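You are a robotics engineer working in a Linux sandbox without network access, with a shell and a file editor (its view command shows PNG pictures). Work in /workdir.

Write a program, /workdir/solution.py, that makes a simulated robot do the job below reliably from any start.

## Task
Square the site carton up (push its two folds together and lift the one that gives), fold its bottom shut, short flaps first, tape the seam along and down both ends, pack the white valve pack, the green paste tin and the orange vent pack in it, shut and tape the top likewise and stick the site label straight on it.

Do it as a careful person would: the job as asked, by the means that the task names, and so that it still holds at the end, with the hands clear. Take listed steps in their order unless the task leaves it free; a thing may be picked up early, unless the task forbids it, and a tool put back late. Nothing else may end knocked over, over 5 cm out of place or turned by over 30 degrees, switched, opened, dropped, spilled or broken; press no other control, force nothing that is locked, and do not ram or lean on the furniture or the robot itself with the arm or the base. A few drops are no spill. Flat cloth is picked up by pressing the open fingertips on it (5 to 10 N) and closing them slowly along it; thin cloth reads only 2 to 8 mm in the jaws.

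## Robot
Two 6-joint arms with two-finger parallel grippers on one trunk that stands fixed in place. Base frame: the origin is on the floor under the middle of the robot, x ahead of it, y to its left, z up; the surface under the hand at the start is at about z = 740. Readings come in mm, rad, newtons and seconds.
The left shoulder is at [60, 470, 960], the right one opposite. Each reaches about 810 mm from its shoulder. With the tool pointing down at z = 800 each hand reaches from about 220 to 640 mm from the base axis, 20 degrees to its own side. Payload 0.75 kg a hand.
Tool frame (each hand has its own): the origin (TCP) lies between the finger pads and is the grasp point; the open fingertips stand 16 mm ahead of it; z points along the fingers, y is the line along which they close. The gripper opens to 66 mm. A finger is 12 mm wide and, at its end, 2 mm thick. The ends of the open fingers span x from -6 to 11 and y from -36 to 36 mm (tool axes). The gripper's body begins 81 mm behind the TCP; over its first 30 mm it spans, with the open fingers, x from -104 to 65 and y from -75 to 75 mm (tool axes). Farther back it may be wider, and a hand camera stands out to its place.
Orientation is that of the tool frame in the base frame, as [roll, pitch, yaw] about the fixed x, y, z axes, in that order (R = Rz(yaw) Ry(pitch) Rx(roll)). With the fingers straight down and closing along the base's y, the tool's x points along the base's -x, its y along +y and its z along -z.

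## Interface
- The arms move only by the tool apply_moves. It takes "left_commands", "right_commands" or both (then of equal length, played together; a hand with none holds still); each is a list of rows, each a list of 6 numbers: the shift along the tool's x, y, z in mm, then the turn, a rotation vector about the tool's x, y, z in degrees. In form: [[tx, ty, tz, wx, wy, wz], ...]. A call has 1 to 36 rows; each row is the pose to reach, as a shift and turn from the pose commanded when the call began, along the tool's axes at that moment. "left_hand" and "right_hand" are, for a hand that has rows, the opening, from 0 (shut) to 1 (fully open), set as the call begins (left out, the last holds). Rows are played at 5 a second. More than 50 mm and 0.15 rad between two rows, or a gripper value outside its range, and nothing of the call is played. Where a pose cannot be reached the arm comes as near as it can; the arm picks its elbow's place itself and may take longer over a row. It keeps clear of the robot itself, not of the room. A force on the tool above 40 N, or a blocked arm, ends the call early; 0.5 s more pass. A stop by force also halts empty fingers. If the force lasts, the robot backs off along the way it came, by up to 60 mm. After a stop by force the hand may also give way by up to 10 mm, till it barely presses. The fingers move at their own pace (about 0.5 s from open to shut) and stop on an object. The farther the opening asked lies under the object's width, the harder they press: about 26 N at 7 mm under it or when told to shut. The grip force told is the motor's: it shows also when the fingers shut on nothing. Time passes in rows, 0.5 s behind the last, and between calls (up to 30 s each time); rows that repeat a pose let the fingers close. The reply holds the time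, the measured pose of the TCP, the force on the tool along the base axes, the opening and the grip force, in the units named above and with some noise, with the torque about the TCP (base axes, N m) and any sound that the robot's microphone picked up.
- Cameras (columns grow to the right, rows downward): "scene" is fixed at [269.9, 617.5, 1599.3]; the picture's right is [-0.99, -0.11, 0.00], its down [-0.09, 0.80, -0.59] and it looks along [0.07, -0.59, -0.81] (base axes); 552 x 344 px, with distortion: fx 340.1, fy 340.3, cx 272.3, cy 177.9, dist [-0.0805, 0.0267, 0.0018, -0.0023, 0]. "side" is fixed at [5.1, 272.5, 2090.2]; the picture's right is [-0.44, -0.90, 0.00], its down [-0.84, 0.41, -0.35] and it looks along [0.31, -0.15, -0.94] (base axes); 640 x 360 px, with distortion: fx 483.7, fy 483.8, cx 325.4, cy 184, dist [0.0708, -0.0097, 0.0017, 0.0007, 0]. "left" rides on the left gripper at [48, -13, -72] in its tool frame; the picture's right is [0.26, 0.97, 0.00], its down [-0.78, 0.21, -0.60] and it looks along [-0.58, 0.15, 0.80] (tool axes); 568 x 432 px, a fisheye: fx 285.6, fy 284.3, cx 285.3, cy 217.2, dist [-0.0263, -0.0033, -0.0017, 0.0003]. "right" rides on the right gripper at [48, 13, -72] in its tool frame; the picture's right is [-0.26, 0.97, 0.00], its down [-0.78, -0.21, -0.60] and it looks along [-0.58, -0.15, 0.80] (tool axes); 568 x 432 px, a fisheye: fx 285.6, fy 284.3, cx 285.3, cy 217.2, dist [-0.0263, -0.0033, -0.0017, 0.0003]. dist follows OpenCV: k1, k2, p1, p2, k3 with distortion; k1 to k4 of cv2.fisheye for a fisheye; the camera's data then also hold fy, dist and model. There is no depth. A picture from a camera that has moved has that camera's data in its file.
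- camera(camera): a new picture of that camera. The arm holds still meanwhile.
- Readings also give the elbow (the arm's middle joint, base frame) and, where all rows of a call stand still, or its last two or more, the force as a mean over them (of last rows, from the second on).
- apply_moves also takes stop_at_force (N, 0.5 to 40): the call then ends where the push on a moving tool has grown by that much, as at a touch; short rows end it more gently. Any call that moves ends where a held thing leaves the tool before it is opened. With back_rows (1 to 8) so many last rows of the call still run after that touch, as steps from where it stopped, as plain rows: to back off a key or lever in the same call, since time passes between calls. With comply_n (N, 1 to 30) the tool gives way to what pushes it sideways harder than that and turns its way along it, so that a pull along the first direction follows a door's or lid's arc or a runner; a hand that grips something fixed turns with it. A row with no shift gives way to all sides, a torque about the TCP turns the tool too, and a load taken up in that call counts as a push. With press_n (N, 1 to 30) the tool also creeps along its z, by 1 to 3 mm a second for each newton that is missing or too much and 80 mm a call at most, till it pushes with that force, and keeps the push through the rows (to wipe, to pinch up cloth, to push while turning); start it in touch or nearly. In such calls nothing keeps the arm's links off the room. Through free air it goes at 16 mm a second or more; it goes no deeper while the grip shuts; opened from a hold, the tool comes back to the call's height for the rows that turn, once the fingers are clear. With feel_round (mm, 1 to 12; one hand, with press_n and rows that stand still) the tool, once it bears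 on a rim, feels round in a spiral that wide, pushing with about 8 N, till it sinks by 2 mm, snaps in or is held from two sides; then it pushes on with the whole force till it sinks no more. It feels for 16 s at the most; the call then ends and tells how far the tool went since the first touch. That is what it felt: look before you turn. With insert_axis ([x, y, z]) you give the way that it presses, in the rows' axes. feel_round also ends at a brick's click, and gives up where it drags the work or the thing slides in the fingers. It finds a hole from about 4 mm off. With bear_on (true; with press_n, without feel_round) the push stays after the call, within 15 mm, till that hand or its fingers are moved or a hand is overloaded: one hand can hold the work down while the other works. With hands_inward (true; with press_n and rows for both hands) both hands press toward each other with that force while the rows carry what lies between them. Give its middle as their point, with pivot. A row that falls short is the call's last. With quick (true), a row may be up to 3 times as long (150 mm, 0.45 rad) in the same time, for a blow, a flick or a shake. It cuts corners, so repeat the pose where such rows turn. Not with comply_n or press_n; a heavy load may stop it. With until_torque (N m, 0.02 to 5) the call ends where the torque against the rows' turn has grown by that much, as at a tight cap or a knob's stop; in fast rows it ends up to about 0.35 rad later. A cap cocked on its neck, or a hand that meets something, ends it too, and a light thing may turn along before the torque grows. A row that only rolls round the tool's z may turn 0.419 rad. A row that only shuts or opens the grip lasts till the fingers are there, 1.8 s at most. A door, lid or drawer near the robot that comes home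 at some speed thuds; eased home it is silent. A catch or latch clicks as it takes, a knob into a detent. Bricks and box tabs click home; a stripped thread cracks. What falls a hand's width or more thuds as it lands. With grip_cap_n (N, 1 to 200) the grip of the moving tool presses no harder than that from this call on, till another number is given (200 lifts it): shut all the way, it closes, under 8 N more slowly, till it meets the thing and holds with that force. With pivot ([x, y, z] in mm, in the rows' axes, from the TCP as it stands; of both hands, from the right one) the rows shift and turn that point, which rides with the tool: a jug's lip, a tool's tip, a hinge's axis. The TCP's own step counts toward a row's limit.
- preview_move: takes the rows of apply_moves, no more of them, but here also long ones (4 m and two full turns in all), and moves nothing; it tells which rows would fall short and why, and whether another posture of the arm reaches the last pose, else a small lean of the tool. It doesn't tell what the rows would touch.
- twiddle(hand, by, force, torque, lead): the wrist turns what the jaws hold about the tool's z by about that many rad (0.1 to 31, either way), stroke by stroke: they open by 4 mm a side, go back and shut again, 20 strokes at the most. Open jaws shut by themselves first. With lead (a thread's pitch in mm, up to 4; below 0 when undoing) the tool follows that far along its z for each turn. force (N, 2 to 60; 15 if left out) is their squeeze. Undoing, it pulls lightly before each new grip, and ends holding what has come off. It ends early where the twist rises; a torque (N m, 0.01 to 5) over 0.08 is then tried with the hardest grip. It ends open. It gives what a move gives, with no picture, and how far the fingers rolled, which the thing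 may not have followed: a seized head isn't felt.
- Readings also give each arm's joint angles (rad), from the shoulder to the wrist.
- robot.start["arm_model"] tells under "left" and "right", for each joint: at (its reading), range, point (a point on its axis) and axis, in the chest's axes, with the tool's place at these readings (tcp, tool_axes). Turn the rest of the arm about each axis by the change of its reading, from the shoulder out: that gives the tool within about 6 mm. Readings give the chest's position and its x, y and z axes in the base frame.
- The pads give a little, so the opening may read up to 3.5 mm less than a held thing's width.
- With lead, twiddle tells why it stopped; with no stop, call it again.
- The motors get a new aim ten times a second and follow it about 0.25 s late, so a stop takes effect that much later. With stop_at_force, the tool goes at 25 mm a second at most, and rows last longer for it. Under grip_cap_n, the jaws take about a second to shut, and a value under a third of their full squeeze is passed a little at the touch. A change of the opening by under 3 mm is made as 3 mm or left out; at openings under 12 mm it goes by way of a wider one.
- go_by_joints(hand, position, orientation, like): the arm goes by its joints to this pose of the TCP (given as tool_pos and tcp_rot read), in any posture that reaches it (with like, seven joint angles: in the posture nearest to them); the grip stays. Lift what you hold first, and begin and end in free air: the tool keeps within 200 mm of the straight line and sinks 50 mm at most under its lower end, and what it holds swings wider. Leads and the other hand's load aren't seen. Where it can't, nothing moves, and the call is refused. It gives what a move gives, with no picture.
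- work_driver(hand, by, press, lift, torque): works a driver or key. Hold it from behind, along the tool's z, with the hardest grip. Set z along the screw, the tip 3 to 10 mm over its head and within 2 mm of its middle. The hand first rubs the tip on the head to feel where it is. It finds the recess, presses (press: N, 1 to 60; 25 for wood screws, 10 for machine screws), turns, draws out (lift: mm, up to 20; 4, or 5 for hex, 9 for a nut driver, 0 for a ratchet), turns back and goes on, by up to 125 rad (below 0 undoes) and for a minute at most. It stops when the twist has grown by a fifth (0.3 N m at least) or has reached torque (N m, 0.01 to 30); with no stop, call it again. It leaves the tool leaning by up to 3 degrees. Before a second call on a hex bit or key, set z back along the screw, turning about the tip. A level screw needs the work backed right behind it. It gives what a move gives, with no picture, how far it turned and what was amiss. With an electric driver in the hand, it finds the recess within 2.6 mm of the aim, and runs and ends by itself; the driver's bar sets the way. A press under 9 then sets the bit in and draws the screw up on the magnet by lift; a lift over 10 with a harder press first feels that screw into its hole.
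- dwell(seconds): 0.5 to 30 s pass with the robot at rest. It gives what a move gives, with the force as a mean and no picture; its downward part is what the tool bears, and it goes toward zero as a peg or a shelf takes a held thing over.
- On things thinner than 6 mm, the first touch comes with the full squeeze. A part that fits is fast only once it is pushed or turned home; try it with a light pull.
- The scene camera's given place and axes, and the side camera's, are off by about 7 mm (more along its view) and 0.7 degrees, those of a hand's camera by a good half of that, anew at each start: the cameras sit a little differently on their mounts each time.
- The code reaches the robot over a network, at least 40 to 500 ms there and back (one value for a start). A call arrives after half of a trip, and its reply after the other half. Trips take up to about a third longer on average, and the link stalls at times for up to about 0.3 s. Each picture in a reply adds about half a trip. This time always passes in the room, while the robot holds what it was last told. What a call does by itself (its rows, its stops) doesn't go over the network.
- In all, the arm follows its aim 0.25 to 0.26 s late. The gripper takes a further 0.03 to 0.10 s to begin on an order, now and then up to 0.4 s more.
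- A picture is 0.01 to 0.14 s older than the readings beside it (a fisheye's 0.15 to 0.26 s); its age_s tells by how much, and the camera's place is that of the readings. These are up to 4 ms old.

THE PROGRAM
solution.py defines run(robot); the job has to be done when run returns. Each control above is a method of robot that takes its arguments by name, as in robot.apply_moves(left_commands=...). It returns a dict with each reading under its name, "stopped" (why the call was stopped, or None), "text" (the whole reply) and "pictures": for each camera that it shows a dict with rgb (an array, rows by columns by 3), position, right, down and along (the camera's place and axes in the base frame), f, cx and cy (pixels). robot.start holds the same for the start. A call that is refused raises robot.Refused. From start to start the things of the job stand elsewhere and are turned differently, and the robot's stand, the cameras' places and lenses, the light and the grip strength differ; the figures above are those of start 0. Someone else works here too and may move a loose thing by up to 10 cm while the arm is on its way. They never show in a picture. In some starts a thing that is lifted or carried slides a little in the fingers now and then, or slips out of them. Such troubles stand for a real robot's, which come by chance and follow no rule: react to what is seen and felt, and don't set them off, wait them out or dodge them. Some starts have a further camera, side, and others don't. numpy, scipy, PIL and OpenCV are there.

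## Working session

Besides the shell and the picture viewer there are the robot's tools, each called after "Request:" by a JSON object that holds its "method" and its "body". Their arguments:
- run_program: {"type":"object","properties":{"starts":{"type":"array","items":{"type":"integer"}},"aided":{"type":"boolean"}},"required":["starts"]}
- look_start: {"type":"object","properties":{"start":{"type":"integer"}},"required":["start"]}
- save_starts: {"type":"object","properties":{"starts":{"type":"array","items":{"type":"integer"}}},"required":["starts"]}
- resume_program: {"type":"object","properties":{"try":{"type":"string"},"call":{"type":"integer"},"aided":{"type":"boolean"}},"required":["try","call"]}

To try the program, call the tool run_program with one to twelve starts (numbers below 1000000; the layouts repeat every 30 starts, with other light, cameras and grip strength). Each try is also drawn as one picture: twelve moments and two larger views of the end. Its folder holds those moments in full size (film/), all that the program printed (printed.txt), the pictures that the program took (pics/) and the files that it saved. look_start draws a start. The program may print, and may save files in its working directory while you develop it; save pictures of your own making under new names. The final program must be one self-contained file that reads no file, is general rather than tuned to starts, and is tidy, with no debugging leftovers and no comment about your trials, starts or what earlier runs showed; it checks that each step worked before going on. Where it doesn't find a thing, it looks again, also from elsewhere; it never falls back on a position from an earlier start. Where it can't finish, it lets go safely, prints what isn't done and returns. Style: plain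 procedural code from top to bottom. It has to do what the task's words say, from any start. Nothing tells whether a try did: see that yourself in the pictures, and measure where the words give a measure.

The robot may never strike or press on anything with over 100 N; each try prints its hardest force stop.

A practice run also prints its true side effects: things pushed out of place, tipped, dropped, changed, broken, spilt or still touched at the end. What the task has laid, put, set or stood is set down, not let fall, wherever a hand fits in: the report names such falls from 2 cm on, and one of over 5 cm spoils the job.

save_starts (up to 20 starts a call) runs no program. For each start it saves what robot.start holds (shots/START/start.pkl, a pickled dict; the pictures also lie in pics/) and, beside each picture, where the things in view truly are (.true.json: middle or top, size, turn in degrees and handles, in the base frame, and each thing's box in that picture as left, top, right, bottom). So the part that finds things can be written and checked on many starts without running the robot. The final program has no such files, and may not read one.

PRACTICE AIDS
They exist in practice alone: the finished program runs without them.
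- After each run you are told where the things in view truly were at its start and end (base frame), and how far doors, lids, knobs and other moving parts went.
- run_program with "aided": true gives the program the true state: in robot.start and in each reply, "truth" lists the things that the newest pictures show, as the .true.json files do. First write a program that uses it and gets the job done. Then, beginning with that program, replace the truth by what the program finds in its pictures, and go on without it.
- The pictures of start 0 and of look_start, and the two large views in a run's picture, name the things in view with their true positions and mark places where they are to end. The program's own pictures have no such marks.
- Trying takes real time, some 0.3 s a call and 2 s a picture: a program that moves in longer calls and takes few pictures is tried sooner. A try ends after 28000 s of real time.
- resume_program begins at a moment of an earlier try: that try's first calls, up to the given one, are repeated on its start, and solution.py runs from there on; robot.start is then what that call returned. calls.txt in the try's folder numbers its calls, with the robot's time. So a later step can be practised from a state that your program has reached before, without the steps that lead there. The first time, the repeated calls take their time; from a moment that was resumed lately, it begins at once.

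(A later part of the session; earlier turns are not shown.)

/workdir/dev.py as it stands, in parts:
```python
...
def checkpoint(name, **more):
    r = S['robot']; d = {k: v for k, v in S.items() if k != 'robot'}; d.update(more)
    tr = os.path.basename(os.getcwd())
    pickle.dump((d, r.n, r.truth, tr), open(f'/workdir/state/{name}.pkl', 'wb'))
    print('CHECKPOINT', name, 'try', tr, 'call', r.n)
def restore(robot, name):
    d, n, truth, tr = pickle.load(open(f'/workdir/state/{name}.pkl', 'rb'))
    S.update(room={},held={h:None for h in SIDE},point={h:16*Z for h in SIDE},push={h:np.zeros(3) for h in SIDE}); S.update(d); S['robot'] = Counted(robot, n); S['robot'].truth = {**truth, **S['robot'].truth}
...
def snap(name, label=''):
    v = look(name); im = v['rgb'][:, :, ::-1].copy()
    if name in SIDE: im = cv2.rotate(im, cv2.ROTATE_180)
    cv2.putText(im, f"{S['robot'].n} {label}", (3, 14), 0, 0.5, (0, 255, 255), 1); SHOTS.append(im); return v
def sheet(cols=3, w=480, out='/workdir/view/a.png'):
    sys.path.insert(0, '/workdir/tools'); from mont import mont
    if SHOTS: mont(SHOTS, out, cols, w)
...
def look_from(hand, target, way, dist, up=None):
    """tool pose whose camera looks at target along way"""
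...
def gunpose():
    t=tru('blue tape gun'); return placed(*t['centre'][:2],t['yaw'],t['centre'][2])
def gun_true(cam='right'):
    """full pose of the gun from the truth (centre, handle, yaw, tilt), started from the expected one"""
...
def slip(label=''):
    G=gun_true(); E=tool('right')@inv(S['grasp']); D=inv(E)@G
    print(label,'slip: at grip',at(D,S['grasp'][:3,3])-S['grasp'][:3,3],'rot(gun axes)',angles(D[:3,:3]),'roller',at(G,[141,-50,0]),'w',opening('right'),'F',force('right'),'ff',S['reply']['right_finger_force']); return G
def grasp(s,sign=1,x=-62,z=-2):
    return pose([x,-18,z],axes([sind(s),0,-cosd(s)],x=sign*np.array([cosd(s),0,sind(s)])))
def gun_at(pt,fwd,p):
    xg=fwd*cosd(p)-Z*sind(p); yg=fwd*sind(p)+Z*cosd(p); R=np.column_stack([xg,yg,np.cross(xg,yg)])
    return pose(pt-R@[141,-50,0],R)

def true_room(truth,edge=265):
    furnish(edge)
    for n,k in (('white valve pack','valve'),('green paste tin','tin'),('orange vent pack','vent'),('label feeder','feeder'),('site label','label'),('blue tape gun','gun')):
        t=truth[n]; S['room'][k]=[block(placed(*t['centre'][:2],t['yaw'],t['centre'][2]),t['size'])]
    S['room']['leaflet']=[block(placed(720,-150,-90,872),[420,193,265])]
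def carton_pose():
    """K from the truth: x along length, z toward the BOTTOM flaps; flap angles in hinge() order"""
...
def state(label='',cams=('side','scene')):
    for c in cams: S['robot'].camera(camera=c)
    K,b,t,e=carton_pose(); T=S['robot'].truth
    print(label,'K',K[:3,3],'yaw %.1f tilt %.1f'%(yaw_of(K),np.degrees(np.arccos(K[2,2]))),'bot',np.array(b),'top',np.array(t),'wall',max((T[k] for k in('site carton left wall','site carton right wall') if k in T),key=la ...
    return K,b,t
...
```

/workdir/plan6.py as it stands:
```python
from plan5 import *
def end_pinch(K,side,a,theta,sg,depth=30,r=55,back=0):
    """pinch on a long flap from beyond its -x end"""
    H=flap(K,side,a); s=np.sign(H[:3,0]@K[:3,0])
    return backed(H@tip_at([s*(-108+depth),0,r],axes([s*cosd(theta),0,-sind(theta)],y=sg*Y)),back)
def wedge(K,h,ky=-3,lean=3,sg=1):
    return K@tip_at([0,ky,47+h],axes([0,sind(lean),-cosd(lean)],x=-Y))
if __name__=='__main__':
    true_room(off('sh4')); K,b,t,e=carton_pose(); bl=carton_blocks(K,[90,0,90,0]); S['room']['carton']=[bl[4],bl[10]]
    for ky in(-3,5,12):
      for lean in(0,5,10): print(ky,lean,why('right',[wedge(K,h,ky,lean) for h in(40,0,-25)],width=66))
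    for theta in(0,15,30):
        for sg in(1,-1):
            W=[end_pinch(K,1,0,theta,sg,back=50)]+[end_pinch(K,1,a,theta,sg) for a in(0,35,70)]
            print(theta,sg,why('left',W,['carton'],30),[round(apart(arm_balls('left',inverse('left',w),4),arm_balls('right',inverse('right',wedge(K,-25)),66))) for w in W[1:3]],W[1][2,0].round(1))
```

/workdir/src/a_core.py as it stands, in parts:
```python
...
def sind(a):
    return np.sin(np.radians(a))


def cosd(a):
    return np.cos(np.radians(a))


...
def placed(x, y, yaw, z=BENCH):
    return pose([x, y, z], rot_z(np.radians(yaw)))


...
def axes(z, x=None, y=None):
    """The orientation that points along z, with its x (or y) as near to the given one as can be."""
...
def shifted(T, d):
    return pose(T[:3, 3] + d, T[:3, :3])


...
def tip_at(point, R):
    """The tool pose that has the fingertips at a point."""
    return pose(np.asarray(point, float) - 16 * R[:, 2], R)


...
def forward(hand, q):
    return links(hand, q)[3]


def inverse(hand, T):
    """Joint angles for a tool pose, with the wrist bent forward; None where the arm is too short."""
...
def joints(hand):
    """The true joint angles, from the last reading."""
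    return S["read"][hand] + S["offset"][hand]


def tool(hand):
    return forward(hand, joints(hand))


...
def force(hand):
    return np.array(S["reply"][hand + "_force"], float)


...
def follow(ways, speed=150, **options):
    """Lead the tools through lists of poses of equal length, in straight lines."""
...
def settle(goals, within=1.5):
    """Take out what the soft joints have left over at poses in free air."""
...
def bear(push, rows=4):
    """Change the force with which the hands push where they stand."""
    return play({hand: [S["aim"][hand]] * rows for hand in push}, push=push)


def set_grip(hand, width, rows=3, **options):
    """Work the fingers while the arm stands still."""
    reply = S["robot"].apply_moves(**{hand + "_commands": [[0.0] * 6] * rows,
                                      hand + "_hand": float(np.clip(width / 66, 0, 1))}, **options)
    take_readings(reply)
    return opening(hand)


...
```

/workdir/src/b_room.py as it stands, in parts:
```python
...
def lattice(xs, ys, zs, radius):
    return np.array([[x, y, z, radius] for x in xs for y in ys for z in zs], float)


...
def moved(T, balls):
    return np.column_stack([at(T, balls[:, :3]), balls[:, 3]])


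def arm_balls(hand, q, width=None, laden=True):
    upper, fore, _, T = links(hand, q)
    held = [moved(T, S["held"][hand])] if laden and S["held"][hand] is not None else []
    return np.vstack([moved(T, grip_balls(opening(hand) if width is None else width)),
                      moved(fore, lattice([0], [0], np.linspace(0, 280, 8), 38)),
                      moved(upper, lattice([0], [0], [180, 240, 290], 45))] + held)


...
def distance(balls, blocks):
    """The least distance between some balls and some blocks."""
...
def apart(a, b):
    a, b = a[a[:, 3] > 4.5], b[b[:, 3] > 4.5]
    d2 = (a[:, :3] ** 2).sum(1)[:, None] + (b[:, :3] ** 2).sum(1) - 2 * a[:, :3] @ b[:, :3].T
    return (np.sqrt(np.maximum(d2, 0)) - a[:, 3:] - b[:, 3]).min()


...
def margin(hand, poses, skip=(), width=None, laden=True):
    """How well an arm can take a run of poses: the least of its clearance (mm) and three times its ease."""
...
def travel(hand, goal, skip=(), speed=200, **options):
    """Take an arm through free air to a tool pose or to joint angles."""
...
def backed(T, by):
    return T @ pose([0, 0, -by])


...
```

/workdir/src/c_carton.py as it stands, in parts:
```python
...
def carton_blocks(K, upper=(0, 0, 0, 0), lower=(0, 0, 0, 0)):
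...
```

Request:
{"method": "resume_program", "body": {"try": "028_start4", "call": 233, "aided": true}}

```text
start 4: the program ran to its end; ended at 476 s after 48 calls; force stops 0; side effects: site carton back bottom is still touched; site carton front bottom is still touched; picture: runs/034_start4/film.png
truly, at the start (base frame, mm): site carton middle [415.0, -75.0, 742.0], turned -90.0 degrees; white valve pack middle [558.0, 272.0, 759.0], turned -89.0 degrees; site carton inside top [370.0, -75.0, 818.0], turned -90.0 degrees; green paste tin middle [315.0, 92.0, 758.0], turned 2.0 degrees; orange vent pack middle [402.0, 265.0, 756.0], turned -163.0 degrees; site label middle [530.0, 150.0, 815.0], turned -90.0 degrees; label feeder middle [556.0, 150.0, 777.0], turned -90.0 degrees; site carton left bottom flap middle [330.0, -40.0, 748.0], turned to 0.0 degrees (shut 90.0, open 0.0); site carton front bottom flap middle [326.0, -75.0, 742.0], turned to 0.0 degrees (shut 90.0, open 0.0); site carton back bottom flap middle [326.0, -225.0, 751.0], turned to 0.0 degrees (shut 90.0, open 0.0); site carton left wall middle [415.0, -40.0, 748.0], turned to 2.0 degrees (shut 90.0, open 0.0); site carton right bottom flap middle [330.0, -260.0, 744.0], turned to -0.0 degrees (shut 90.0, open 0.0); site carton back wall middle [415.0, -225.0, 751.0], turned to 178.0 degrees (shut 90.0, open 0.0); site carton right wall middle [415.0, -260.0, 744.0], turned to 2.0 degrees (shut 90.0, open 0.0); site carton left top flap middle [500.0, -40.0, 748.0], turned to 0.0 degrees (shut 90.0, open 0.0); site carton front top flap middle [504.0, -75.0, 742.0], turned to 0.0 degrees (shut 90.0, open 0.0)
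truly, at the end (base frame, mm): site carton middle [379.0, -203.0, 866.0], turned -17.0 degrees; white valve pack middle [558.0, 272.0, 759.0], turned -89.0 degrees; site carton inside top [402.0, -129.0, 911.0], turned -17.0 degrees; green paste tin middle [315.0, 125.0, 758.0], turned 9.0 degrees; orange vent pack middle [402.0, 265.0, 756.0], turned -163.0 degrees; site label middle [530.0, 151.0, 815.0], turned -91.0 degrees; site carton left bottom flap middle [331.0, -107.0, 913.0], turned to 89.7 degrees (shut 90.0, open 0.0); site carton front bottom flap middle [391.0, -166.0, 917.0], turned to 90.0 degrees (shut 90.0, open 0.0); site carton left wall middle [295.0, -96.0, 866.0], turned to 90.4 degrees (shut 90.0, open 0.0); site carton back bottom flap middle [412.0, -92.0, 917.0], turned to 89.6 degrees (shut 90.0, open 0.0); site carton right bottom flap middle [472.0, -151.0, 913.0], turned to 89.7 degrees (shut 90.0, open 0.0); site carton back wall middle [424.0, -55.0, 866.0], turned to 89.6 degrees (shut 90.0, open 0.0); site carton left top flap middle [302.0, -98.0, 782.0], turned to 12.0 degrees (shut 90.0, open 0.0); site carton right wall middle [508.0, -162.0, 866.0], turned to 90.4 degrees (shut 90.0, open 0.0); site carton back top flap middle [424.0, -54.0, 778.0], turned to -2.5 degrees (shut 90.0, open 0.0); site carton front top flap middle [379.0, -202.0, 778.0], turned to 0.3 degrees (shut 90.0, open 0.0)
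truly, parts that move: site carton left bottom flap turns from 90 (shut) to 0 (open) degrees: 0 at the start, 0 to 97.7 on the way, 89.7 at the end; site carton front bottom flap turns from 90 (shut) to 0 (open) degrees: 0 at the start, 0 to 90 on the way, 90 at the end; site carton back bottom flap turns from 90 (shut) to 0 (open) degrees: 0 at the start, 0 to 89.6 on the way, 89.6 at the end; site carton left wall turns from 90 (shut) to 0 (open) degrees: 2 at the start, 2 to 90.5 on the way, 90.4 at the end; site carton right bottom flap turns from 90 (shut) to 0 (open) degrees: -0 at the start, -0 to 103.9 on the way, 89.7 at the end; site carton back wall turns from 90 (shut) to 0 (open) degrees: 178 at the start, 89.5 to 178 on the way, 89.6 at the end; site carton right wall turns from 90 (shut) to 0 (open) degrees: 2 at the start, 2 to 90.5 on the way, 90.4 at the end; site carton left top flap turns from 90 (shut) to 0 (open) degrees: 0 at the start, 0 to 12.1 on the way, 12 at the end
start K [ 396.1 -156.3  866.4] yaw -29.4 tilt 0.1 bot [74.1  0.6 73.1  0.6] top [ 0.4 -5.6 12.1  1.3] wall 87.5 err 3 
2.6
pinched K [ 396.5 -153.   866.6] yaw -30.3 tilt 0.2 bot [74.   0.3 73.1  0.6] top [ 0.4 -5.6 12.1  1.3] wall 87.5 err 3 
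wedge 10 K [ 396.6 -153.   866.3] yaw -30.2 tilt 0.1 bot [77.6  0.4 73.1  0.6] top [ 0.4 -5.6 12.1  1.3] wall 87.6 err 2 
 R [ 398. -149.  942.] F [1.1 1.  3. ] w 65.1 lag [0. 0. 0.]
wedge -5 K [ 397.4 -153.   866.4] yaw -29.9 tilt 0.2 bot [90.3  0.6 83.6  0.6] top [ 0.4 -5.5 12.1  1.2] wall 87.9 err 3 
 R [ 399.1 -149.2  925.4] F [0.5 3.  6.2] w 61.0 lag [0. 0. 0.]
wedge -15 K [ 396.7 -153.7  866.4] yaw -29.8 tilt 0.2 bot [100.5   0.5  93.6   0.6] top [ 0.4 -5.5 12.1  1.2] wall 88.0 err 3 
 R [ 398.8 -150.1  913.1] F [0.3 2.3 2.6] w 61.0 lag [0. 0. 0.]
rolled 38 K [ 400.7 -156.   870. ] yaw -28.8 tilt 2.6 bot [103.9  30.4  97.7   0.6] top [ 0.4 -5.5 12.1  0.7] wall 88.5 err 2 
R closed K [ 400.5 -156.1  869.7] yaw -28.7 tilt 2.5 bot [90.7 30.9 82.6  0.6] top [ 0.4 -5.6 12.1  1.1] wall 88.7 err 1 
rolled 62 K [ 402.8 -154.4  866.7] yaw -28.6 tilt 0.1 bot [88.8 60.8 86.8  0.6] top [ 0.4 -5.6 12.1  2.3] wall 88.1 err 2 
R 30 K [ 410.8 -147.   866.4] yaw -26.0 tilt 0.1 bot [88.9 62.5 87.  18.7] top [ 0.4 -4.4 12.1 -0.2] wall 88.0 err 2 
R 66 K [ 410.9 -146.8  866.4] yaw -26.0 tilt 0.1 bot [88.8 63.6 88.6 56.6] top [ 0.4 -4.3 12.1 -0.4] wall 88.2 err 2 
L out K [ 402.5 -135.4  866.4] yaw -19.5 tilt 1.5 bot [88.  53.5 87.7 59.1] top [ 0.4 -2.1 12.1  1.8] wall 90.5 err 18 
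R 90 K [ 403.2 -123.3  866.3] yaw -17.4 tilt 0.1 bot [88.9 66.7 88.6 75.2] top [ 0.4 -2.1 12.1 -4.6] wall 90.5 err 1 
 R [ 408.4 -151.1  945.1] F [-2.5 -4.9 27.8] w 36.3 lag [ 0.1  0.1 -0.2]
L across K [ 403.2 -123.5  866.3] yaw -17.3 tilt 0.1 bot [88.9 67.  88.6 75.4] top [ 0.4  2.5 12.  -4.5] wall 90.5 err 1 
 L [333.9 -97.2 955.2] F [-3.5  8.9 20.1] w 37.0 lag [-0.1 -0.1 -0.1]
R off K [ 401.7 -128.4  866.4] yaw -16.6 tilt 0.4 bot [89.7 89.3 89.7 89.8] top [ 0.4 -2.5 12.   0.3] wall 90.4 err 3 
 L [330.8 -96.3 934.9] F [-0.6  2.8 10.3] w 35.5 lag [ -3.2   0.8 -20.4]
CHECKPOINT lg4 try 034_start4 call 281
```

View /workdir/view/a.png

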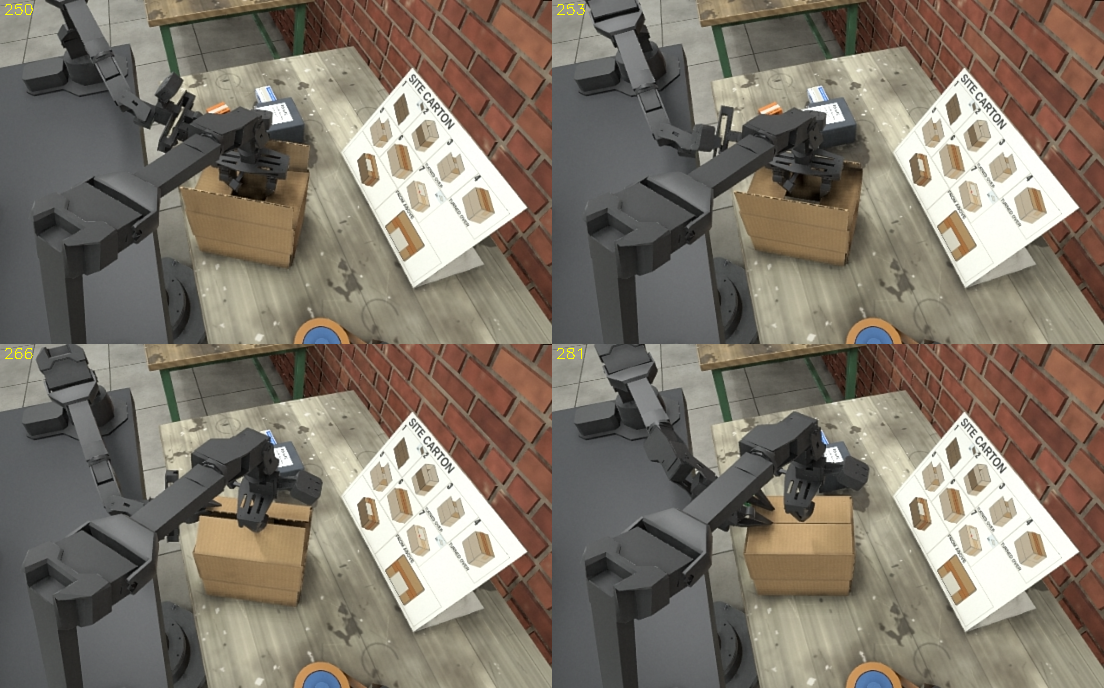

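```bash
cd /workdir && cat runs/016_start4/solution.py; echo ------; cat runs/019_start4/solution.py
```

```text
import sys; sys.path.insert(0,'/workdir')
from dev import *
def run(robot):
    restore(robot,'ov4'); G=gunpose()
    follow({'right':[shifted(tool('right'),[0,-60,100])]},100,grip={'right':50})
    g=S['grasp']=grasp(45,x=-58,z=-6); T=G@g
    swing({'right':inverse('right',shifted(T,[0,0,200]))})
    follow({'right':[shifted(T,[0,0,40])]}); settle({'right':shifted(T,[0,0,40])},1); follow({'right':[T]},50); settle({'right':T},1); snap('right')
    print(set_grip('right',0,5)); slip('shut'); snap('right')
    S['load']['right']=(3.0,at(inv(g),[15,-5,0]))
    follow({'right':[shifted(T,[0,0,60])]},40); slip('lifted'); show('right'); snap('scene')
    S['robot'].dwell(seconds=10); slip('10 s')
    follow({'right':[shifted(T,[0,0,250])]},100); slip('high');show('right')
    f=np.array([cosd(-30),sind(-30),0])
    q=inverse('right',gun_at(np.array([520,-380,860.]),f,80)@g); print(np.degrees(q))
    swing({'right':q},120); slip('upright'); show('right'); snap('scene'); snap('right')
    checkpoint('gun4')
    sheet()
------
import sys; sys.path.insert(0,'/workdir')
from dev import *
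def run(robot):
    restore(robot,'gun4'); G=gun_true(); g=S['grasp']=inv(G)@tool('right')
    S['load']['right']=(4.0,at(inv(g),[15,-5,0])); S['point']['right']=at(inv(g),[141,-50,0])
    f=np.array([cosd(-20),sind(-20),0]); P=np.array([448,-110,897+12.5])
    W=lambda u,h,p: gun_at(P+f*u+h*Z,f,p)@g
    def rep(l):
        slip(l); S['robot'].camera(camera='side'); print('    ',carton_truth()[:60], [t for t in S['robot'].fresh if 'tape' in t['name'] and 'gun' not in t['name']])
    follow({'right':[shifted(tool('right'),[0,0,80]),W(0,25,70)]},80)
    for p,F in ((70,14),(40,8),(105,8)):
        follow({'right':[W(0,25,p)]},80)
        follow({'right':[W(0,0,p)]},20,push={'right':0*Z}); bear({'right':-F*Z}); S['robot'].dwell(seconds=2); rep((p,F))
        follow({'right':[W(-70,0,p)]},20,push={'right':-F*Z}); rep('pulled'); snap('scene')
        bear({'right':0*Z})
        follow({'right':[W(-70,30,p)]},30); snap('scene')
    sheet(3,552)
```

```bash
cd /workdir && cat > plan7.py <<'E'
from plan6 import *
GUN=np.vstack([lattice(np.linspace(-142,-30,7),[-18],[0],12),lattice([141],[-50],[-14,0,14],12.5),lattice([100,120],[-30],[-16,0,16],12),
   np.array([[31+40*cosd(a),7.5+40*sind(a),z,15] for a in range(0,360,30) for z in(-14,14)])])
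def seam_pose(K,s,p,lift=0,ky=0):
    """gun pose with the roller at arc position s: 0 = far top edge, <0 down the far wall, >LENGTH down the near wall; edges have 20 mm of s each"""
    r=12.5+lift; h=HEIGHT/2; e=LENGTH/2
    if s<=-20: c=[e+r,h+s+20]
    elif s<0: c=[e+r*cosd((s+20)*4.5),h+r*sind((s+20)*4.5)]
    elif s<=LENGTH: c=[e-s,h+r]
    elif s<LENGTH+20: c=[-e-r*sind((s-LENGTH)*4.5),h+r*cosd((s-LENGTH)*4.5)]
    else: c=[-e-r,h-(s-LENGTH-20)]
    return gun_at(at(K,[c[0],ky,c[1]]),K[:3,0],p)
if __name__=='__main__':
    true_room(off('lg4')); K,b,t,e=carton_pose(); g=grasp(45,x=-58,z=-6); S['held']['right']=moved(inv(g),GUN); S['room']['carton']=carton_blocks(K,b,t)
    Lb=arm_balls('left',joints('left'))
    for s,p in((-75,88),(-75,80),(-75,70),(-75,60),(-20,80),(-20,60),(0,60),(0,45),(60,60),(60,45),(100,60),(120,60),(227,45),(247,45),(300,45),(300,65)):
        T=seam_pose(K,s,p)@g; q=inverse('right',T)
        print(s,p,why('right',[T],['carton','gun'],22),'carton %.0f'%distance(moved(seam_pose(K,s,p),GUN[10:]),S['room']['carton']),'L %.0f'%apart(Lb,arm_balls('right',q,22)) if q is not None else '')
E
python plan7.py
```

```text
-75 88 leaflet:-7 carton 19 L 184
-75 80 leaflet:9 carton 13 L 151
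-75 70 leaflet:29 carton 5 L 108
-75 60 ease(q5,q3=104,q5=23):46 carton -3 L 64
-20 80 leaflet:17 carton 29 L 181
-20 60 leaflet:57 carton 25 L 103
0 60 leaflet:72 carton 30 L 106
0 45 ease(q5,q3=110,q5=20):36 carton 29 L 54
60 60 ease(q5,q3=101,q5=33):76 carton 28 L 81
60 45 ease(q5,q3=114,q5=27):57 carton 29 L 35
100 60 ease(q5,q3=104,q5=34):78 carton 28 L 43
120 60 ease(q5,q3=105,q5=35):81 carton 28 L 23
227 45 stand:126 carton 29 L -43
247 45 stand:109 carton 22 L -46
300 45 stand:80 carton 1 L -45
300 65 ease(q5,q3=116,q5=34):77 carton -9 L -37
```

```bash
cd /workdir && cat > solution.py <<'E'
import sys; sys.path.insert(0,'/workdir')
from plan7 import *
def run(robot):
    restore(robot,'lg4'); L,R='left','right'
    K,b,t=state('start'); S['room']['carton']=carton_blocks(K,b,t); G=gunpose()
    g=S['grasp']=grasp(45,x=-58,z=-6); T=G@g
    travel(R,shifted(T,60*Z),grip={R:50}); follow({R:[T]},50); settle({R:T},1); print(set_grip(R,0,5))
    S['load'][R]=(4.0,at(inv(g),[15,-5,0])); follow({R:[shifted(T,80*Z)]},40); del S['room']['gun']
    S['held'][R]=moved(inv(g),GUN)
    travel(R,seam_pose(K,-20,75,30)@g,speed=120); G=slip('upright'); g=S['grasp']=inv(G)@tool(R); S['held'][R]=moved(inv(g),GUN); S['point'][R]=at(inv(g),[141,-50,0])
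    K,b,t=state('ready'); checkpoint('tp4'); f=K[:3,0]
    W=lambda s,p,lift=0: seam_pose(K,s,p,lift)@g
    def rep(l):
        G=gun_true(); K2,b,t=state(l,['side']); print('    roller in K',at(inv(K2)@G,[141,-50,0]),'F',force(R))
    follow({R:[W(-70,75,15)]},50); settle({R:W(-70,75,15)}); rep('off wall')
    follow({R:[W(-70,75)]},20,push={R:0*Z}); bear({R:-4*f}); rep('on wall'); snap('scene')
    follow({R:[W(-22,72)]},25,push={R:-4*f}); rep('up'); snap('scene')
    follow({R:[W(s,70) for s in(-15,-10,-5,0,5)]},25,push={R:-6*Z}); rep('edge')
    follow({R:[W(100,62)]},30,push={R:-7*Z}); rep('top'); snap('scene'); snap('side'); snap('left'); snap('right')
    checkpoint('tq4')
    sheet(2,552)
E
```

```text
(no output)
```

Request:
{"method": "resume_program", "body": {"try": "034_start4", "call": 281, "aided": true}}

```text
start 4: the program ran to its end; ended at 534 s after 41 calls; force stops 0; side effects: site carton back bottom is still touched; site carton front bottom is still touched; site gun is still touched; picture: runs/035_start4/film.png
truly, at the start (base frame, mm): site carton middle [415.0, -75.0, 742.0], turned -90.0 degrees; white valve pack middle [558.0, 272.0, 759.0], turned -89.0 degrees; site carton inside top [370.0, -75.0, 818.0], turned -90.0 degrees; green paste tin middle [315.0, 92.0, 758.0], turned 2.0 degrees; orange vent pack middle [402.0, 265.0, 756.0], turned -163.0 degrees; site label middle [530.0, 150.0, 815.0], turned -90.0 degrees; label feeder middle [556.0, 150.0, 777.0], turned -90.0 degrees; site carton left bottom flap middle [330.0, -40.0, 748.0], turned to 0.0 degrees (shut 90.0, open 0.0); site carton front bottom flap middle [326.0, -75.0, 742.0], turned to 0.0 degrees (shut 90.0, open 0.0); site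 carton back bottom flap middle [326.0, -225.0, 751.0], turned to 0.0 degrees (shut 90.0, open 0.0); site carton left wall middle [415.0, -40.0, 748.0], turned to 2.0 degrees (shut 90.0, open 0.0); site carton right bottom flap middle [330.0, -260.0, 744.0], turned to -0.0 degrees (shut 90.0, open 0.0); site carton back wall middle [415.0, -225.0, 751.0], turned to 178.0 degrees (shut 90.0, open 0.0); site carton right wall middle [415.0, -260.0, 744.0], turned to 2.0 degrees (shut 90.0, open 0.0); site carton left top flap middle [500.0, -40.0, 748.0], turned to 0.0 degrees (shut 90.0, open 0.0); site carton front top flap middle [504.0, -75.0, 742.0], turned to 0.0 degrees (shut 90.0, open 0.0)
truly, at the end (base frame, mm): site carton middle [379.0, -203.0, 866.0], turned -17.0 degrees; white valve pack middle [558.0, 272.0, 759.0], turned -89.0 degrees; site carton inside top [402.0, -129.0, 911.0], turned -17.0 degrees; green paste tin middle [315.0, 125.0, 758.0], turned 9.0 degrees; orange vent pack middle [402.0, 265.0, 756.0], turned -163.0 degrees; site label middle [530.0, 151.0, 815.0], turned -91.0 degrees; site carton left bottom flap middle [331.0, -107.0, 913.0], turned to 90.0 degrees (shut 90.0, open 0.0); site carton left wall middle [295.0, -96.0, 866.0], turned to 90.3 degrees (shut 90.0, open 0.0); site carton back bottom flap middle [412.0, -92.0, 917.0], turned to 90.3 degrees (shut 90.0, open 0.0); blue tape gun middle [392.0, -130.0, 1078.0], turned -17.0 degrees; site carton front bottom flap middle [390.0, -166.0, 917.0], turned to 90.3 degrees (shut 90.0, open 0.0); site carton back wall middle [424.0, -55.0, 866.0], turned to 89.7 degrees (shut 90.0, open 0.0); site carton right bottom flap middle [472.0, -151.0, 913.0], turned to 90.0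 degrees (shut 90.0, open 0.0); site carton back top flap middle [424.0, -54.0, 778.0], turned to -2.5 degrees (shut 90.0, open 0.0); site carton front top flap middle [379.0, -202.0, 778.0], turned to 0.3 degrees (shut 90.0, open 0.0); site carton right wall middle [508.0, -162.0, 866.0], turned to 90.3 degrees (shut 90.0, open 0.0)
truly, parts that move: site carton left bottom flap turns from 90 (shut) to 0 (open) degrees: 0 at the start, 0 to 97.7 on the way, 90 at the end; site carton front bottom flap turns from 90 (shut) to 0 (open) degrees: 0 at the start, 0 to 90.3 on the way, 90.3 at the end; site carton back bottom flap turns from 90 (shut) to 0 (open) degrees: 0 at the start, 0 to 90.3 on the way, 90.3 at the end; site carton left wall turns from 90 (shut) to 0 (open) degrees: 2 at the start, 2 to 90.5 on the way, 90.3 at the end; site carton right bottom flap turns from 90 (shut) to 0 (open) degrees: -0 at the start, -0 to 103.9 on the way, 90 at the end; site carton back wall turns from 90 (shut) to 0 (open) degrees: 178 at the start, 89.5 to 178 on the way, 89.7 at the end; site carton right wall turns from 90 (shut) to 0 (open) degrees: 2 at the start, 2 to 90.5 on the way, 90.3 at the end; site carton left top flap turns from 90 (shut) to 0 (open) degrees: 0 at the start, 0 to 12.1 on the way, 12 at the end
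start K [ 401.5 -128.9  866.3] yaw -17.1 tilt 0.1 bot [89.7 89.7 89.7 90. ] top [ 0.4 -2.5 12.   0.3] wall 90.4 err 1 
21.8
upright slip: at grip [-6.5  3.5 -4. ] rot(gun axes) [ 0.7  6.6 -0.7] roller [ 553.4 -145.6  930.2] w 21.8 F [-7.4 -4.1 -7.7] ff 23.9
ready K [ 401.5 -128.9  866.3] yaw -17.1 tilt 0.1 bot [89.8 90.  89.8 90.1] top [ 0.4 -2.5 12.   0.3] wall 90.4 err 1 
CHECKPOINT tp4 try 035_start4 call 295
off wall K [ 401.5 -128.9  866.3] yaw -17.1 tilt 0.1 bot [89.8 90.  89.8 90.1] top [ 0.4 -2.5 12.   0.3] wall 90.4 err 1 
    roller in K [141.5   1.2   5.6] F [11.4  6.6 -1.9]
on wall K [ 401.1 -128.8  866.6] yaw -17.0 tilt 0.1 bot [89.9 90.1 89.9 90.2] top [ 0.4 -2.5 12.   0.3] wall 90.3 err 1 
    roller in K [127.4  -4.1  -0.1] F [15.6  6.1 -2.4]
up K [ 400.4 -129.4  867. ] yaw -17.1 tilt 0.4 bot [90.  90.3 90.  90.3] top [ 0.4 -3.  12.   0.8] wall 90.3 err 1 
    roller in K [124.4  -0.9  45.5] F [ 3.6  0.4 -8.9]
edge K [ 401.4 -128.9  866.4] yaw -17.1 tilt 0.1 bot [90.  90.3 90.  90.3] top [ 0.4 -2.5 12.   0.3] wall 90.3 err 1 
    roller in K [115.3  -7.   60.2] F [11.4  6.1  1.6]
  [call 314 ['heard: rip, rip, rip'] ]
top K [ 401.4 -128.9  866.4] yaw -17.1 tilt 0.1 bot [90.  90.3 90.  90.3] top [ 0.4 -2.5 12.   0.3] wall 90.3 err 1 
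    roller in K [16.3 -5.4 64.1] F [5.4 7.2 3.7]
CHECKPOINT tq4 try 035_start4 call 322
```

View /workdir/view/a.png

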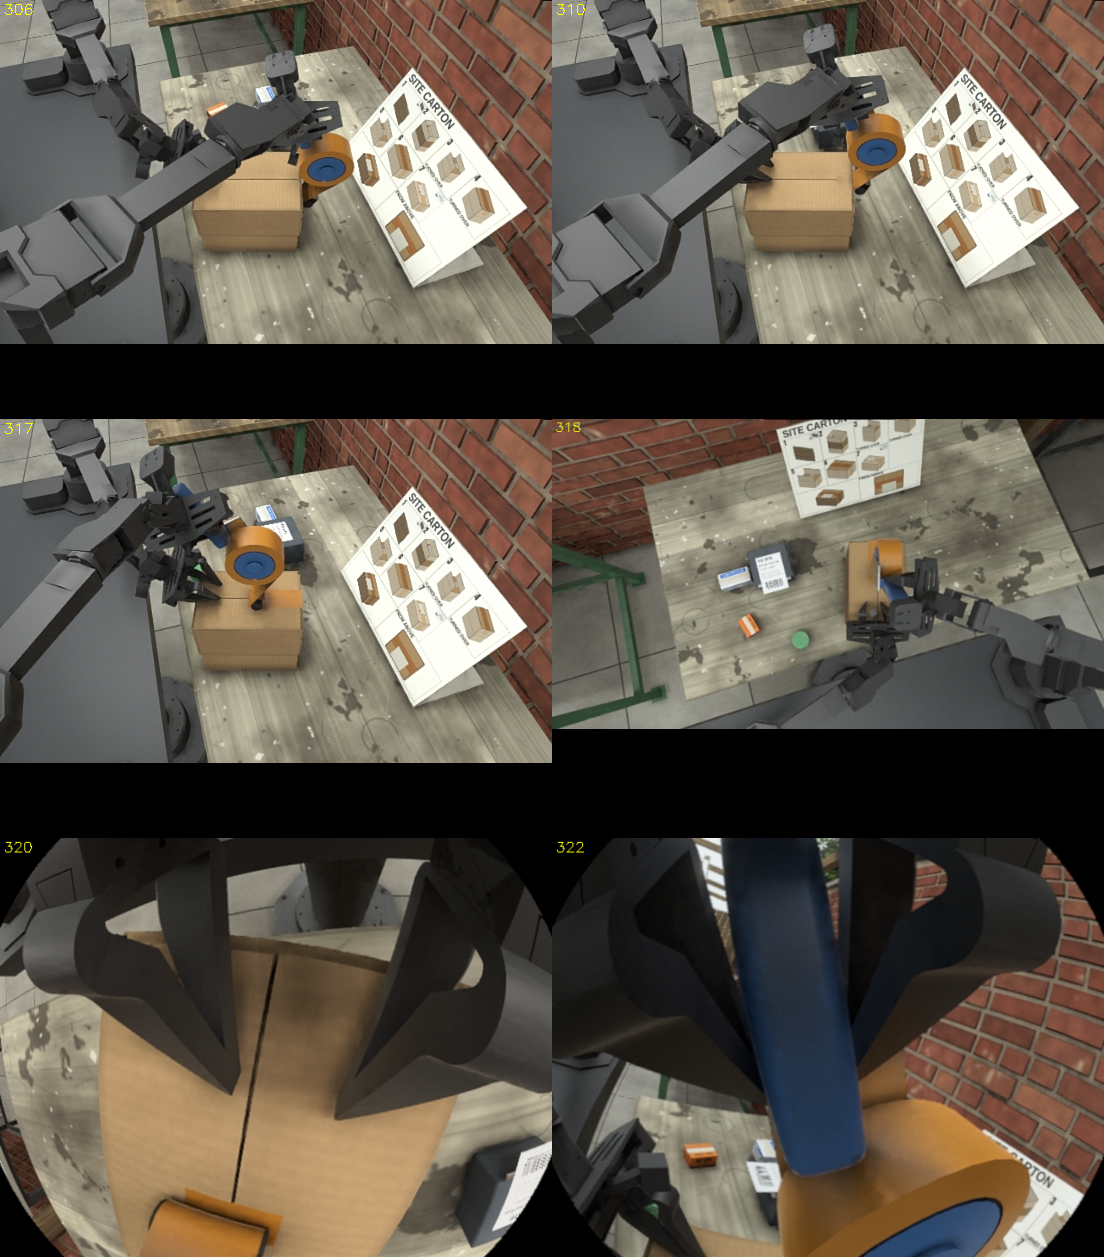

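```bash
cd /workdir
cat > exp.py <<'E'
from plan7 import *
true_room(off('tq4')); K,b,t,e=carton_pose(); g=S['grasp']; S['held']['right']=moved(inv(g),GUN); S['room']['carton']=carton_blocks(K,b,t)
Rb=np.vstack([arm_balls('right',inverse('right',seam_pose(K,s,p)@g),22) for s,p in((100,60),(160,52),(227,45),(300,45),(300,70))])
res=[]
for kx in(-20,10,40):
  for tl in(40,50,60):
    for az in(-60,-75,-90):
        T=K@tip_at([kx,58,HEIGHT/2+3],axes([sind(tl)*cosd(az),sind(tl)*sind(az),-cosd(tl)],x=Z)); q=inverse('left',T)
        if q is not None: res.append((round(min(margin('left',[T],['carton'],30),apart(Rb,arm_balls('left',q,30)))),kx,tl,az))
print(sorted(res,reverse=True)[:8])
E
python exp.py
```

```text
[(52, -20, 60, -90), (46, 10, 60, -90), (45, 40, 60, -75), (45, 10, 60, -75), (45, -20, 60, -75), (37, 40, 60, -60), (37, 10, 60, -60), (37, -20, 60, -60)]
```

```bash
cd /workdir && cat > solution.py <<'E'
import sys; sys.path.insert(0,'/workdir')
from plan7 import *
def run(robot):
    restore(robot,'tq4'); L,R='left','right'
    K,b,t=state('start'); S['room']['carton']=carton_blocks(K,b,t); g=S['grasp']; f=K[:3,0]
    W=lambda s,p,lift=0: seam_pose(K,s,p,lift)@g
    def rep(l):
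        G=gun_true(); K2,b,t=state(l,['side']); print('    roller in K',at(inv(K2)@G,[141,-50,0]),'pitch %.0f'%np.degrees(np.arctan2(-G[2,0],G[2,1])),'F',force(R))
    bear({L:0*Z}); follow({L:[shifted(tool(L),15*Z-20*f)]},60); state('L off',['side'])
    T=K@tip_at([0,55,HEIGHT/2+4],axes([0,-sind(58),-cosd(58)],x=Z))
    travel(L,shifted(T,30*Z),grip={L:36}); follow({L:[T]},40); bear({L:-12*Z}); state('L side',['side'])
    follow({R:[W(160,52),W(222,45)]},30,push={R:-7*Z}); rep('near edge'); snap('scene')
    follow({R:[W(s,43) for s in(227,232,237,242,247)]},25,push={R:6*f}); rep('round')
    follow({R:[W(305,42)]},25,push={R:6*f}); rep('down'); snap('scene'); snap('left')
    checkpoint('tr4')
    for p in (52,62,72):
        follow({R:[W(305,p)]},40,push={R:6*f}); rep(f'cut {p}')
    bear({R:0*Z}); follow({R:[W(305,60,40)]},30); rep('away'); snap('scene')
    bear({L:0*Z}); follow({L:[shifted(tool(L),40*Z)]},60); state('L off',['side'])
    follow({R:[shifted(tool(R),[-20,-60,130])]},80)
    T=placed(419,-481,10,769)@g; travel(R,shifted(T,60*Z),speed=120); follow({R:[shifted(T,3*Z)]},40); set_grip(R,50); S['held'][R]=None; S['load'][R]=(0,Z); S['point'][R]=16*Z
    follow({R:[backed(T,80)]},80); K,b,t=state('gun back'); print(tru('blue tape gun'))
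    travel(L,look_from(L,at(K,[-113,0,20]),K[:3,:3]@[1,-0.3,-0.6],230)); snap('left'); travel(L,PARKED)
    for way in([-0.5,0.8,-0.6],[-0.3,0.8,-0.8],[-0.25,0.9,-0.3]):
        q=look_from(R,at(K,[113,0,20]),K[:3,:3]@way,260)
        if q is not None and margin(R,[forward(R,q)])>10: travel(R,q); snap('right'); break
    snap('scene'); checkpoint('ts4')
    sheet(2,552)
E
```

```text
(no output)
```

Request:
{"method": "resume_program", "body": {"try": "035_start4", "call": 322, "aided": true}}

```text
start 4: the program ran to its end; ended at 647 s after 61 calls; force stops 0; side effects: none; picture: runs/036_start4/film.png
truly, at the start (base frame, mm): site carton middle [415.0, -75.0, 742.0], turned -90.0 degrees; white valve pack middle [558.0, 272.0, 759.0], turned -89.0 degrees; site carton inside top [370.0, -75.0, 818.0], turned -90.0 degrees; green paste tin middle [315.0, 92.0, 758.0], turned 2.0 degrees; orange vent pack middle [402.0, 265.0, 756.0], turned -163.0 degrees; site label middle [530.0, 150.0, 815.0], turned -90.0 degrees; label feeder middle [556.0, 150.0, 777.0], turned -90.0 degrees; site carton left bottom flap middle [330.0, -40.0, 748.0], turned to 0.0 degrees (shut 90.0, open 0.0); site carton front bottom flap middle [326.0, -75.0, 742.0], turned to 0.0 degrees (shut 90.0, open 0.0); site carton back bottom flap middle [326.0, -225.0, 751.0], turned to 0.0 degrees (shut 90.0, open 0.0); site carton left wall middle [415.0, -40.0, 748.0], turned to 2.0 degrees (shut 90.0, open 0.0); site carton right bottom flap middle [330.0, -260.0, 744.0], turned to -0.0 degrees (shut 90.0, open 0.0); site carton back wall middle [415.0, -225.0, 751.0], turned to 178.0 degrees (shut 90.0, open 0.0); site carton right wall middle [415.0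, -260.0, 744.0], turned to 2.0 degrees (shut 90.0, open 0.0); site carton left top flap middle [500.0, -40.0, 748.0], turned to 0.0 degrees (shut 90.0, open 0.0); site carton front top flap middle [504.0, -75.0, 742.0], turned to 0.0 degrees (shut 90.0, open 0.0)
truly, at the end (base frame, mm): site carton middle [375.0, -201.0, 866.0], turned -17.0 degrees; white valve pack middle [558.0, 272.0, 759.0], turned -89.0 degrees; site carton inside top [397.0, -127.0, 911.0], turned -17.0 degrees; green paste tin middle [315.0, 125.0, 758.0], turned 9.0 degrees; orange vent pack middle [402.0, 265.0, 756.0], turned -163.0 degrees; site label middle [530.0, 151.0, 815.0], turned -91.0 degrees; site carton right bottom flap middle [467.0, -149.0, 913.0], turned to 90.0 degrees (shut 90.0, open 0.0); site carton right wall middle [504.0, -160.0, 866.0], turned to 90.3 degrees (shut 90.0, open 0.0); site carton front bottom flap middle [386.0, -164.0, 917.0], turned to 90.3 degrees (shut 90.0, open 0.0); site carton right top flap middle [504.0, -160.0, 782.0], turned to 0.3 degrees (shut 90.0, open 0.0); site carton back bottom flap middle [408.0, -90.0, 917.0], turned to 90.3 degrees (shut 90.0, open 0.0); site carton front top flap middle [375.0, -200.0, 778.0], turned to 1.6 degrees (shut 90.0, open 0.0); blue tape gun middle [453.0, -493.0, 769.0], turned 8.0 degrees; site carton left bottom flap middle [326.0, -105.0, 913.0], turned to 90.0 degrees (shut 90.0, open 0.0); site carton back wall middle [419.0, -54.0, 866.0], turned to 89.7 degrees (shut 90.0, open 0.0); carton leaflet middle [799.0, -190.0, 873.0], turned -90.0 degrees
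truly, parts that move: site carton left bottom flap turns from 90 (shut) to 0 (open) degrees: 0 at the start, 0 to 90 on the way, 90 at the end; site carton front bottom flap turns from 90 (shut) to 0 (open) degrees: 0 at the start, 0 to 90.3 on the way, 90.3 at the end; site carton back bottom flap turns from 90 (shut) to 0 (open) degrees: 0 at the start, 0 to 90.3 on the way, 90.3 at the end; site carton left wall turns from 90 (shut) to 0 (open) degrees: 2 at the start, 2 to 90.4 on the way, 90.3 at the end; site carton right bottom flap turns from 90 (shut) to 0 (open) degrees: -0 at the start, -0 to 90 on the way, 90 at the end; site carton back wall turns from 90 (shut) to 0 (open) degrees: 178 at the start, 89.6 to 178 on the way, 89.7 at the end; site carton right wall turns from 90 (shut) to 0 (open) degrees: 2 at the start, 2 to 90.4 on the way, 90.3 at the end; site carton left top flap turns from 90 (shut) to 0 (open) degrees: 0 at the start, 0 to 12 on the way, 12 at the end
start K [ 401.4 -129.   866.4] yaw -17.1 tilt 0.0 bot [90.  90.3 90.  90.3] top [ 0.4 -2.5 12.   0.3] wall 90.3 err 1 
  [call 326 ['heard: rip'] ]
L off K [ 398.6 -126.5  866.4] yaw -16.6 tilt 0.0 bot [90.  90.3 90.  90.3] top [ 0.4 -2.4 12.   0.2] wall 90.3 err 1 
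  [call 328 ['heard: rip'] ]
L side K [ 397.4 -125.4  866.3] yaw -16.8 tilt 0.1 bot [90.  90.3 90.  90.3] top [ 0.4 -2.  12.   0. ] wall 90.3 err 1 
  [call 335 ['heard: rip, rip, rip, rip, rip'] ]
near edge K [ 397.3 -125.5  866.3] yaw -16.8 tilt 0.1 bot [90.  90.3 90.  90.2] top [ 0.3 -2.1 12.   0. ] wall 90.3 err 1 
    roller in K [-96.   -9.7  65.3] pitch 42 F [ 2.3 -6.3 -0.7]
round K [ 397.3 -125.5  866.3] yaw -16.8 tilt 0.1 bot [90.  90.3 90.  90.2] top [ 0.3 -2.1 12.   0. ] wall 90.3 err 1 
    roller in K [-96.   -8.7  64.7] pitch 39 F [-0.7 -0.1  3.3]
  [call 342 ['heard: rip'] ]
down K [ 396.3 -128.6  866.3] yaw -16.7 tilt 0.0 bot [90.  90.3 90.  90.2] top [ 0.3 -4.7 12.   0. ] wall 90.3 err 1 
    roller in K [-55.2 -29.   68.9] pitch 21 F [-1.   2.9  9. ]
CHECKPOINT tr4 try 036_start4 call 347
cut 52 K [ 396.3 -128.6  866.3] yaw -16.7 tilt 0.0 bot [90.  90.3 90.  90.3] top [ 0.3 -4.7 12.   0. ] wall 90.3 err 1 
    roller in K [-42.7 -29.2  68.3] pitch 31 F [-1.8  0.9  4.3]
cut 62 K [ 396.3 -128.6  866.3] yaw -16.7 tilt 0.0 bot [90.  90.3 90.  90.3] top [ 0.3 -4.7 12.   0. ] wall 90.3 err 1 
    roller in K [-30.7 -30.8  67.7] pitch 40 F [-3.3 -1.4  9.4]
cut 72 K [ 396.3 -128.6  866.3] yaw -16.7 tilt 0.1 bot [90.  90.3 90.  90.3] top [ 0.3 -4.7 12.   0. ] wall 90.3 err 1 
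    roller in K [-17.1 -30.3  68.1] pitch 48 F [-3.6 -1.7 12.2]
  [call 358 ['heard: snap'] ]
away K [ 396.8 -127.1  866.3] yaw -17.0 tilt 0.1 bot [90.  90.3 90.  90.3] top [ 0.3 -3.5 12.   0. ] wall 90.3 err 1 
    roller in K [-171.4  -47.8  -18. ] pitch 64 F [ 1.1 -6.1 -5.6]
L off K [ 396.8 -127.1  866.3] yaw -17.0 tilt 0.1 bot [90.  90.3 90.  90.3] top [ 0.3 -3.5 12.   0. ] wall 90.3 err 1 
  [call 371 ["right hand out of reach, approached as far as the arm can: row 4 (row 4: the arm would meet the robot's body; short by 6.0 mm and 0.0 rad)"] ]
gun back K [ 396.8 -127.1  866.3] yaw -17.0 tilt 0.1 bot [90.  90.3 90.  90.3] top [ 0.3 -3.5 12.   0. ] wall 90.3 err 1 
{'name': 'blue tape gun', 'centre': [453.0, -493.0, 769.0], 'size': [307.0, 125.0, 58.0], 'yaw': 8.0, 'tilt': 0, 'foot_top_z': [740.0, 798.0], 'handles': [[363.0, -524.0, 769.0]], 'call': 373}
CHECKPOINT ts4 try 036_start4 call 383
```

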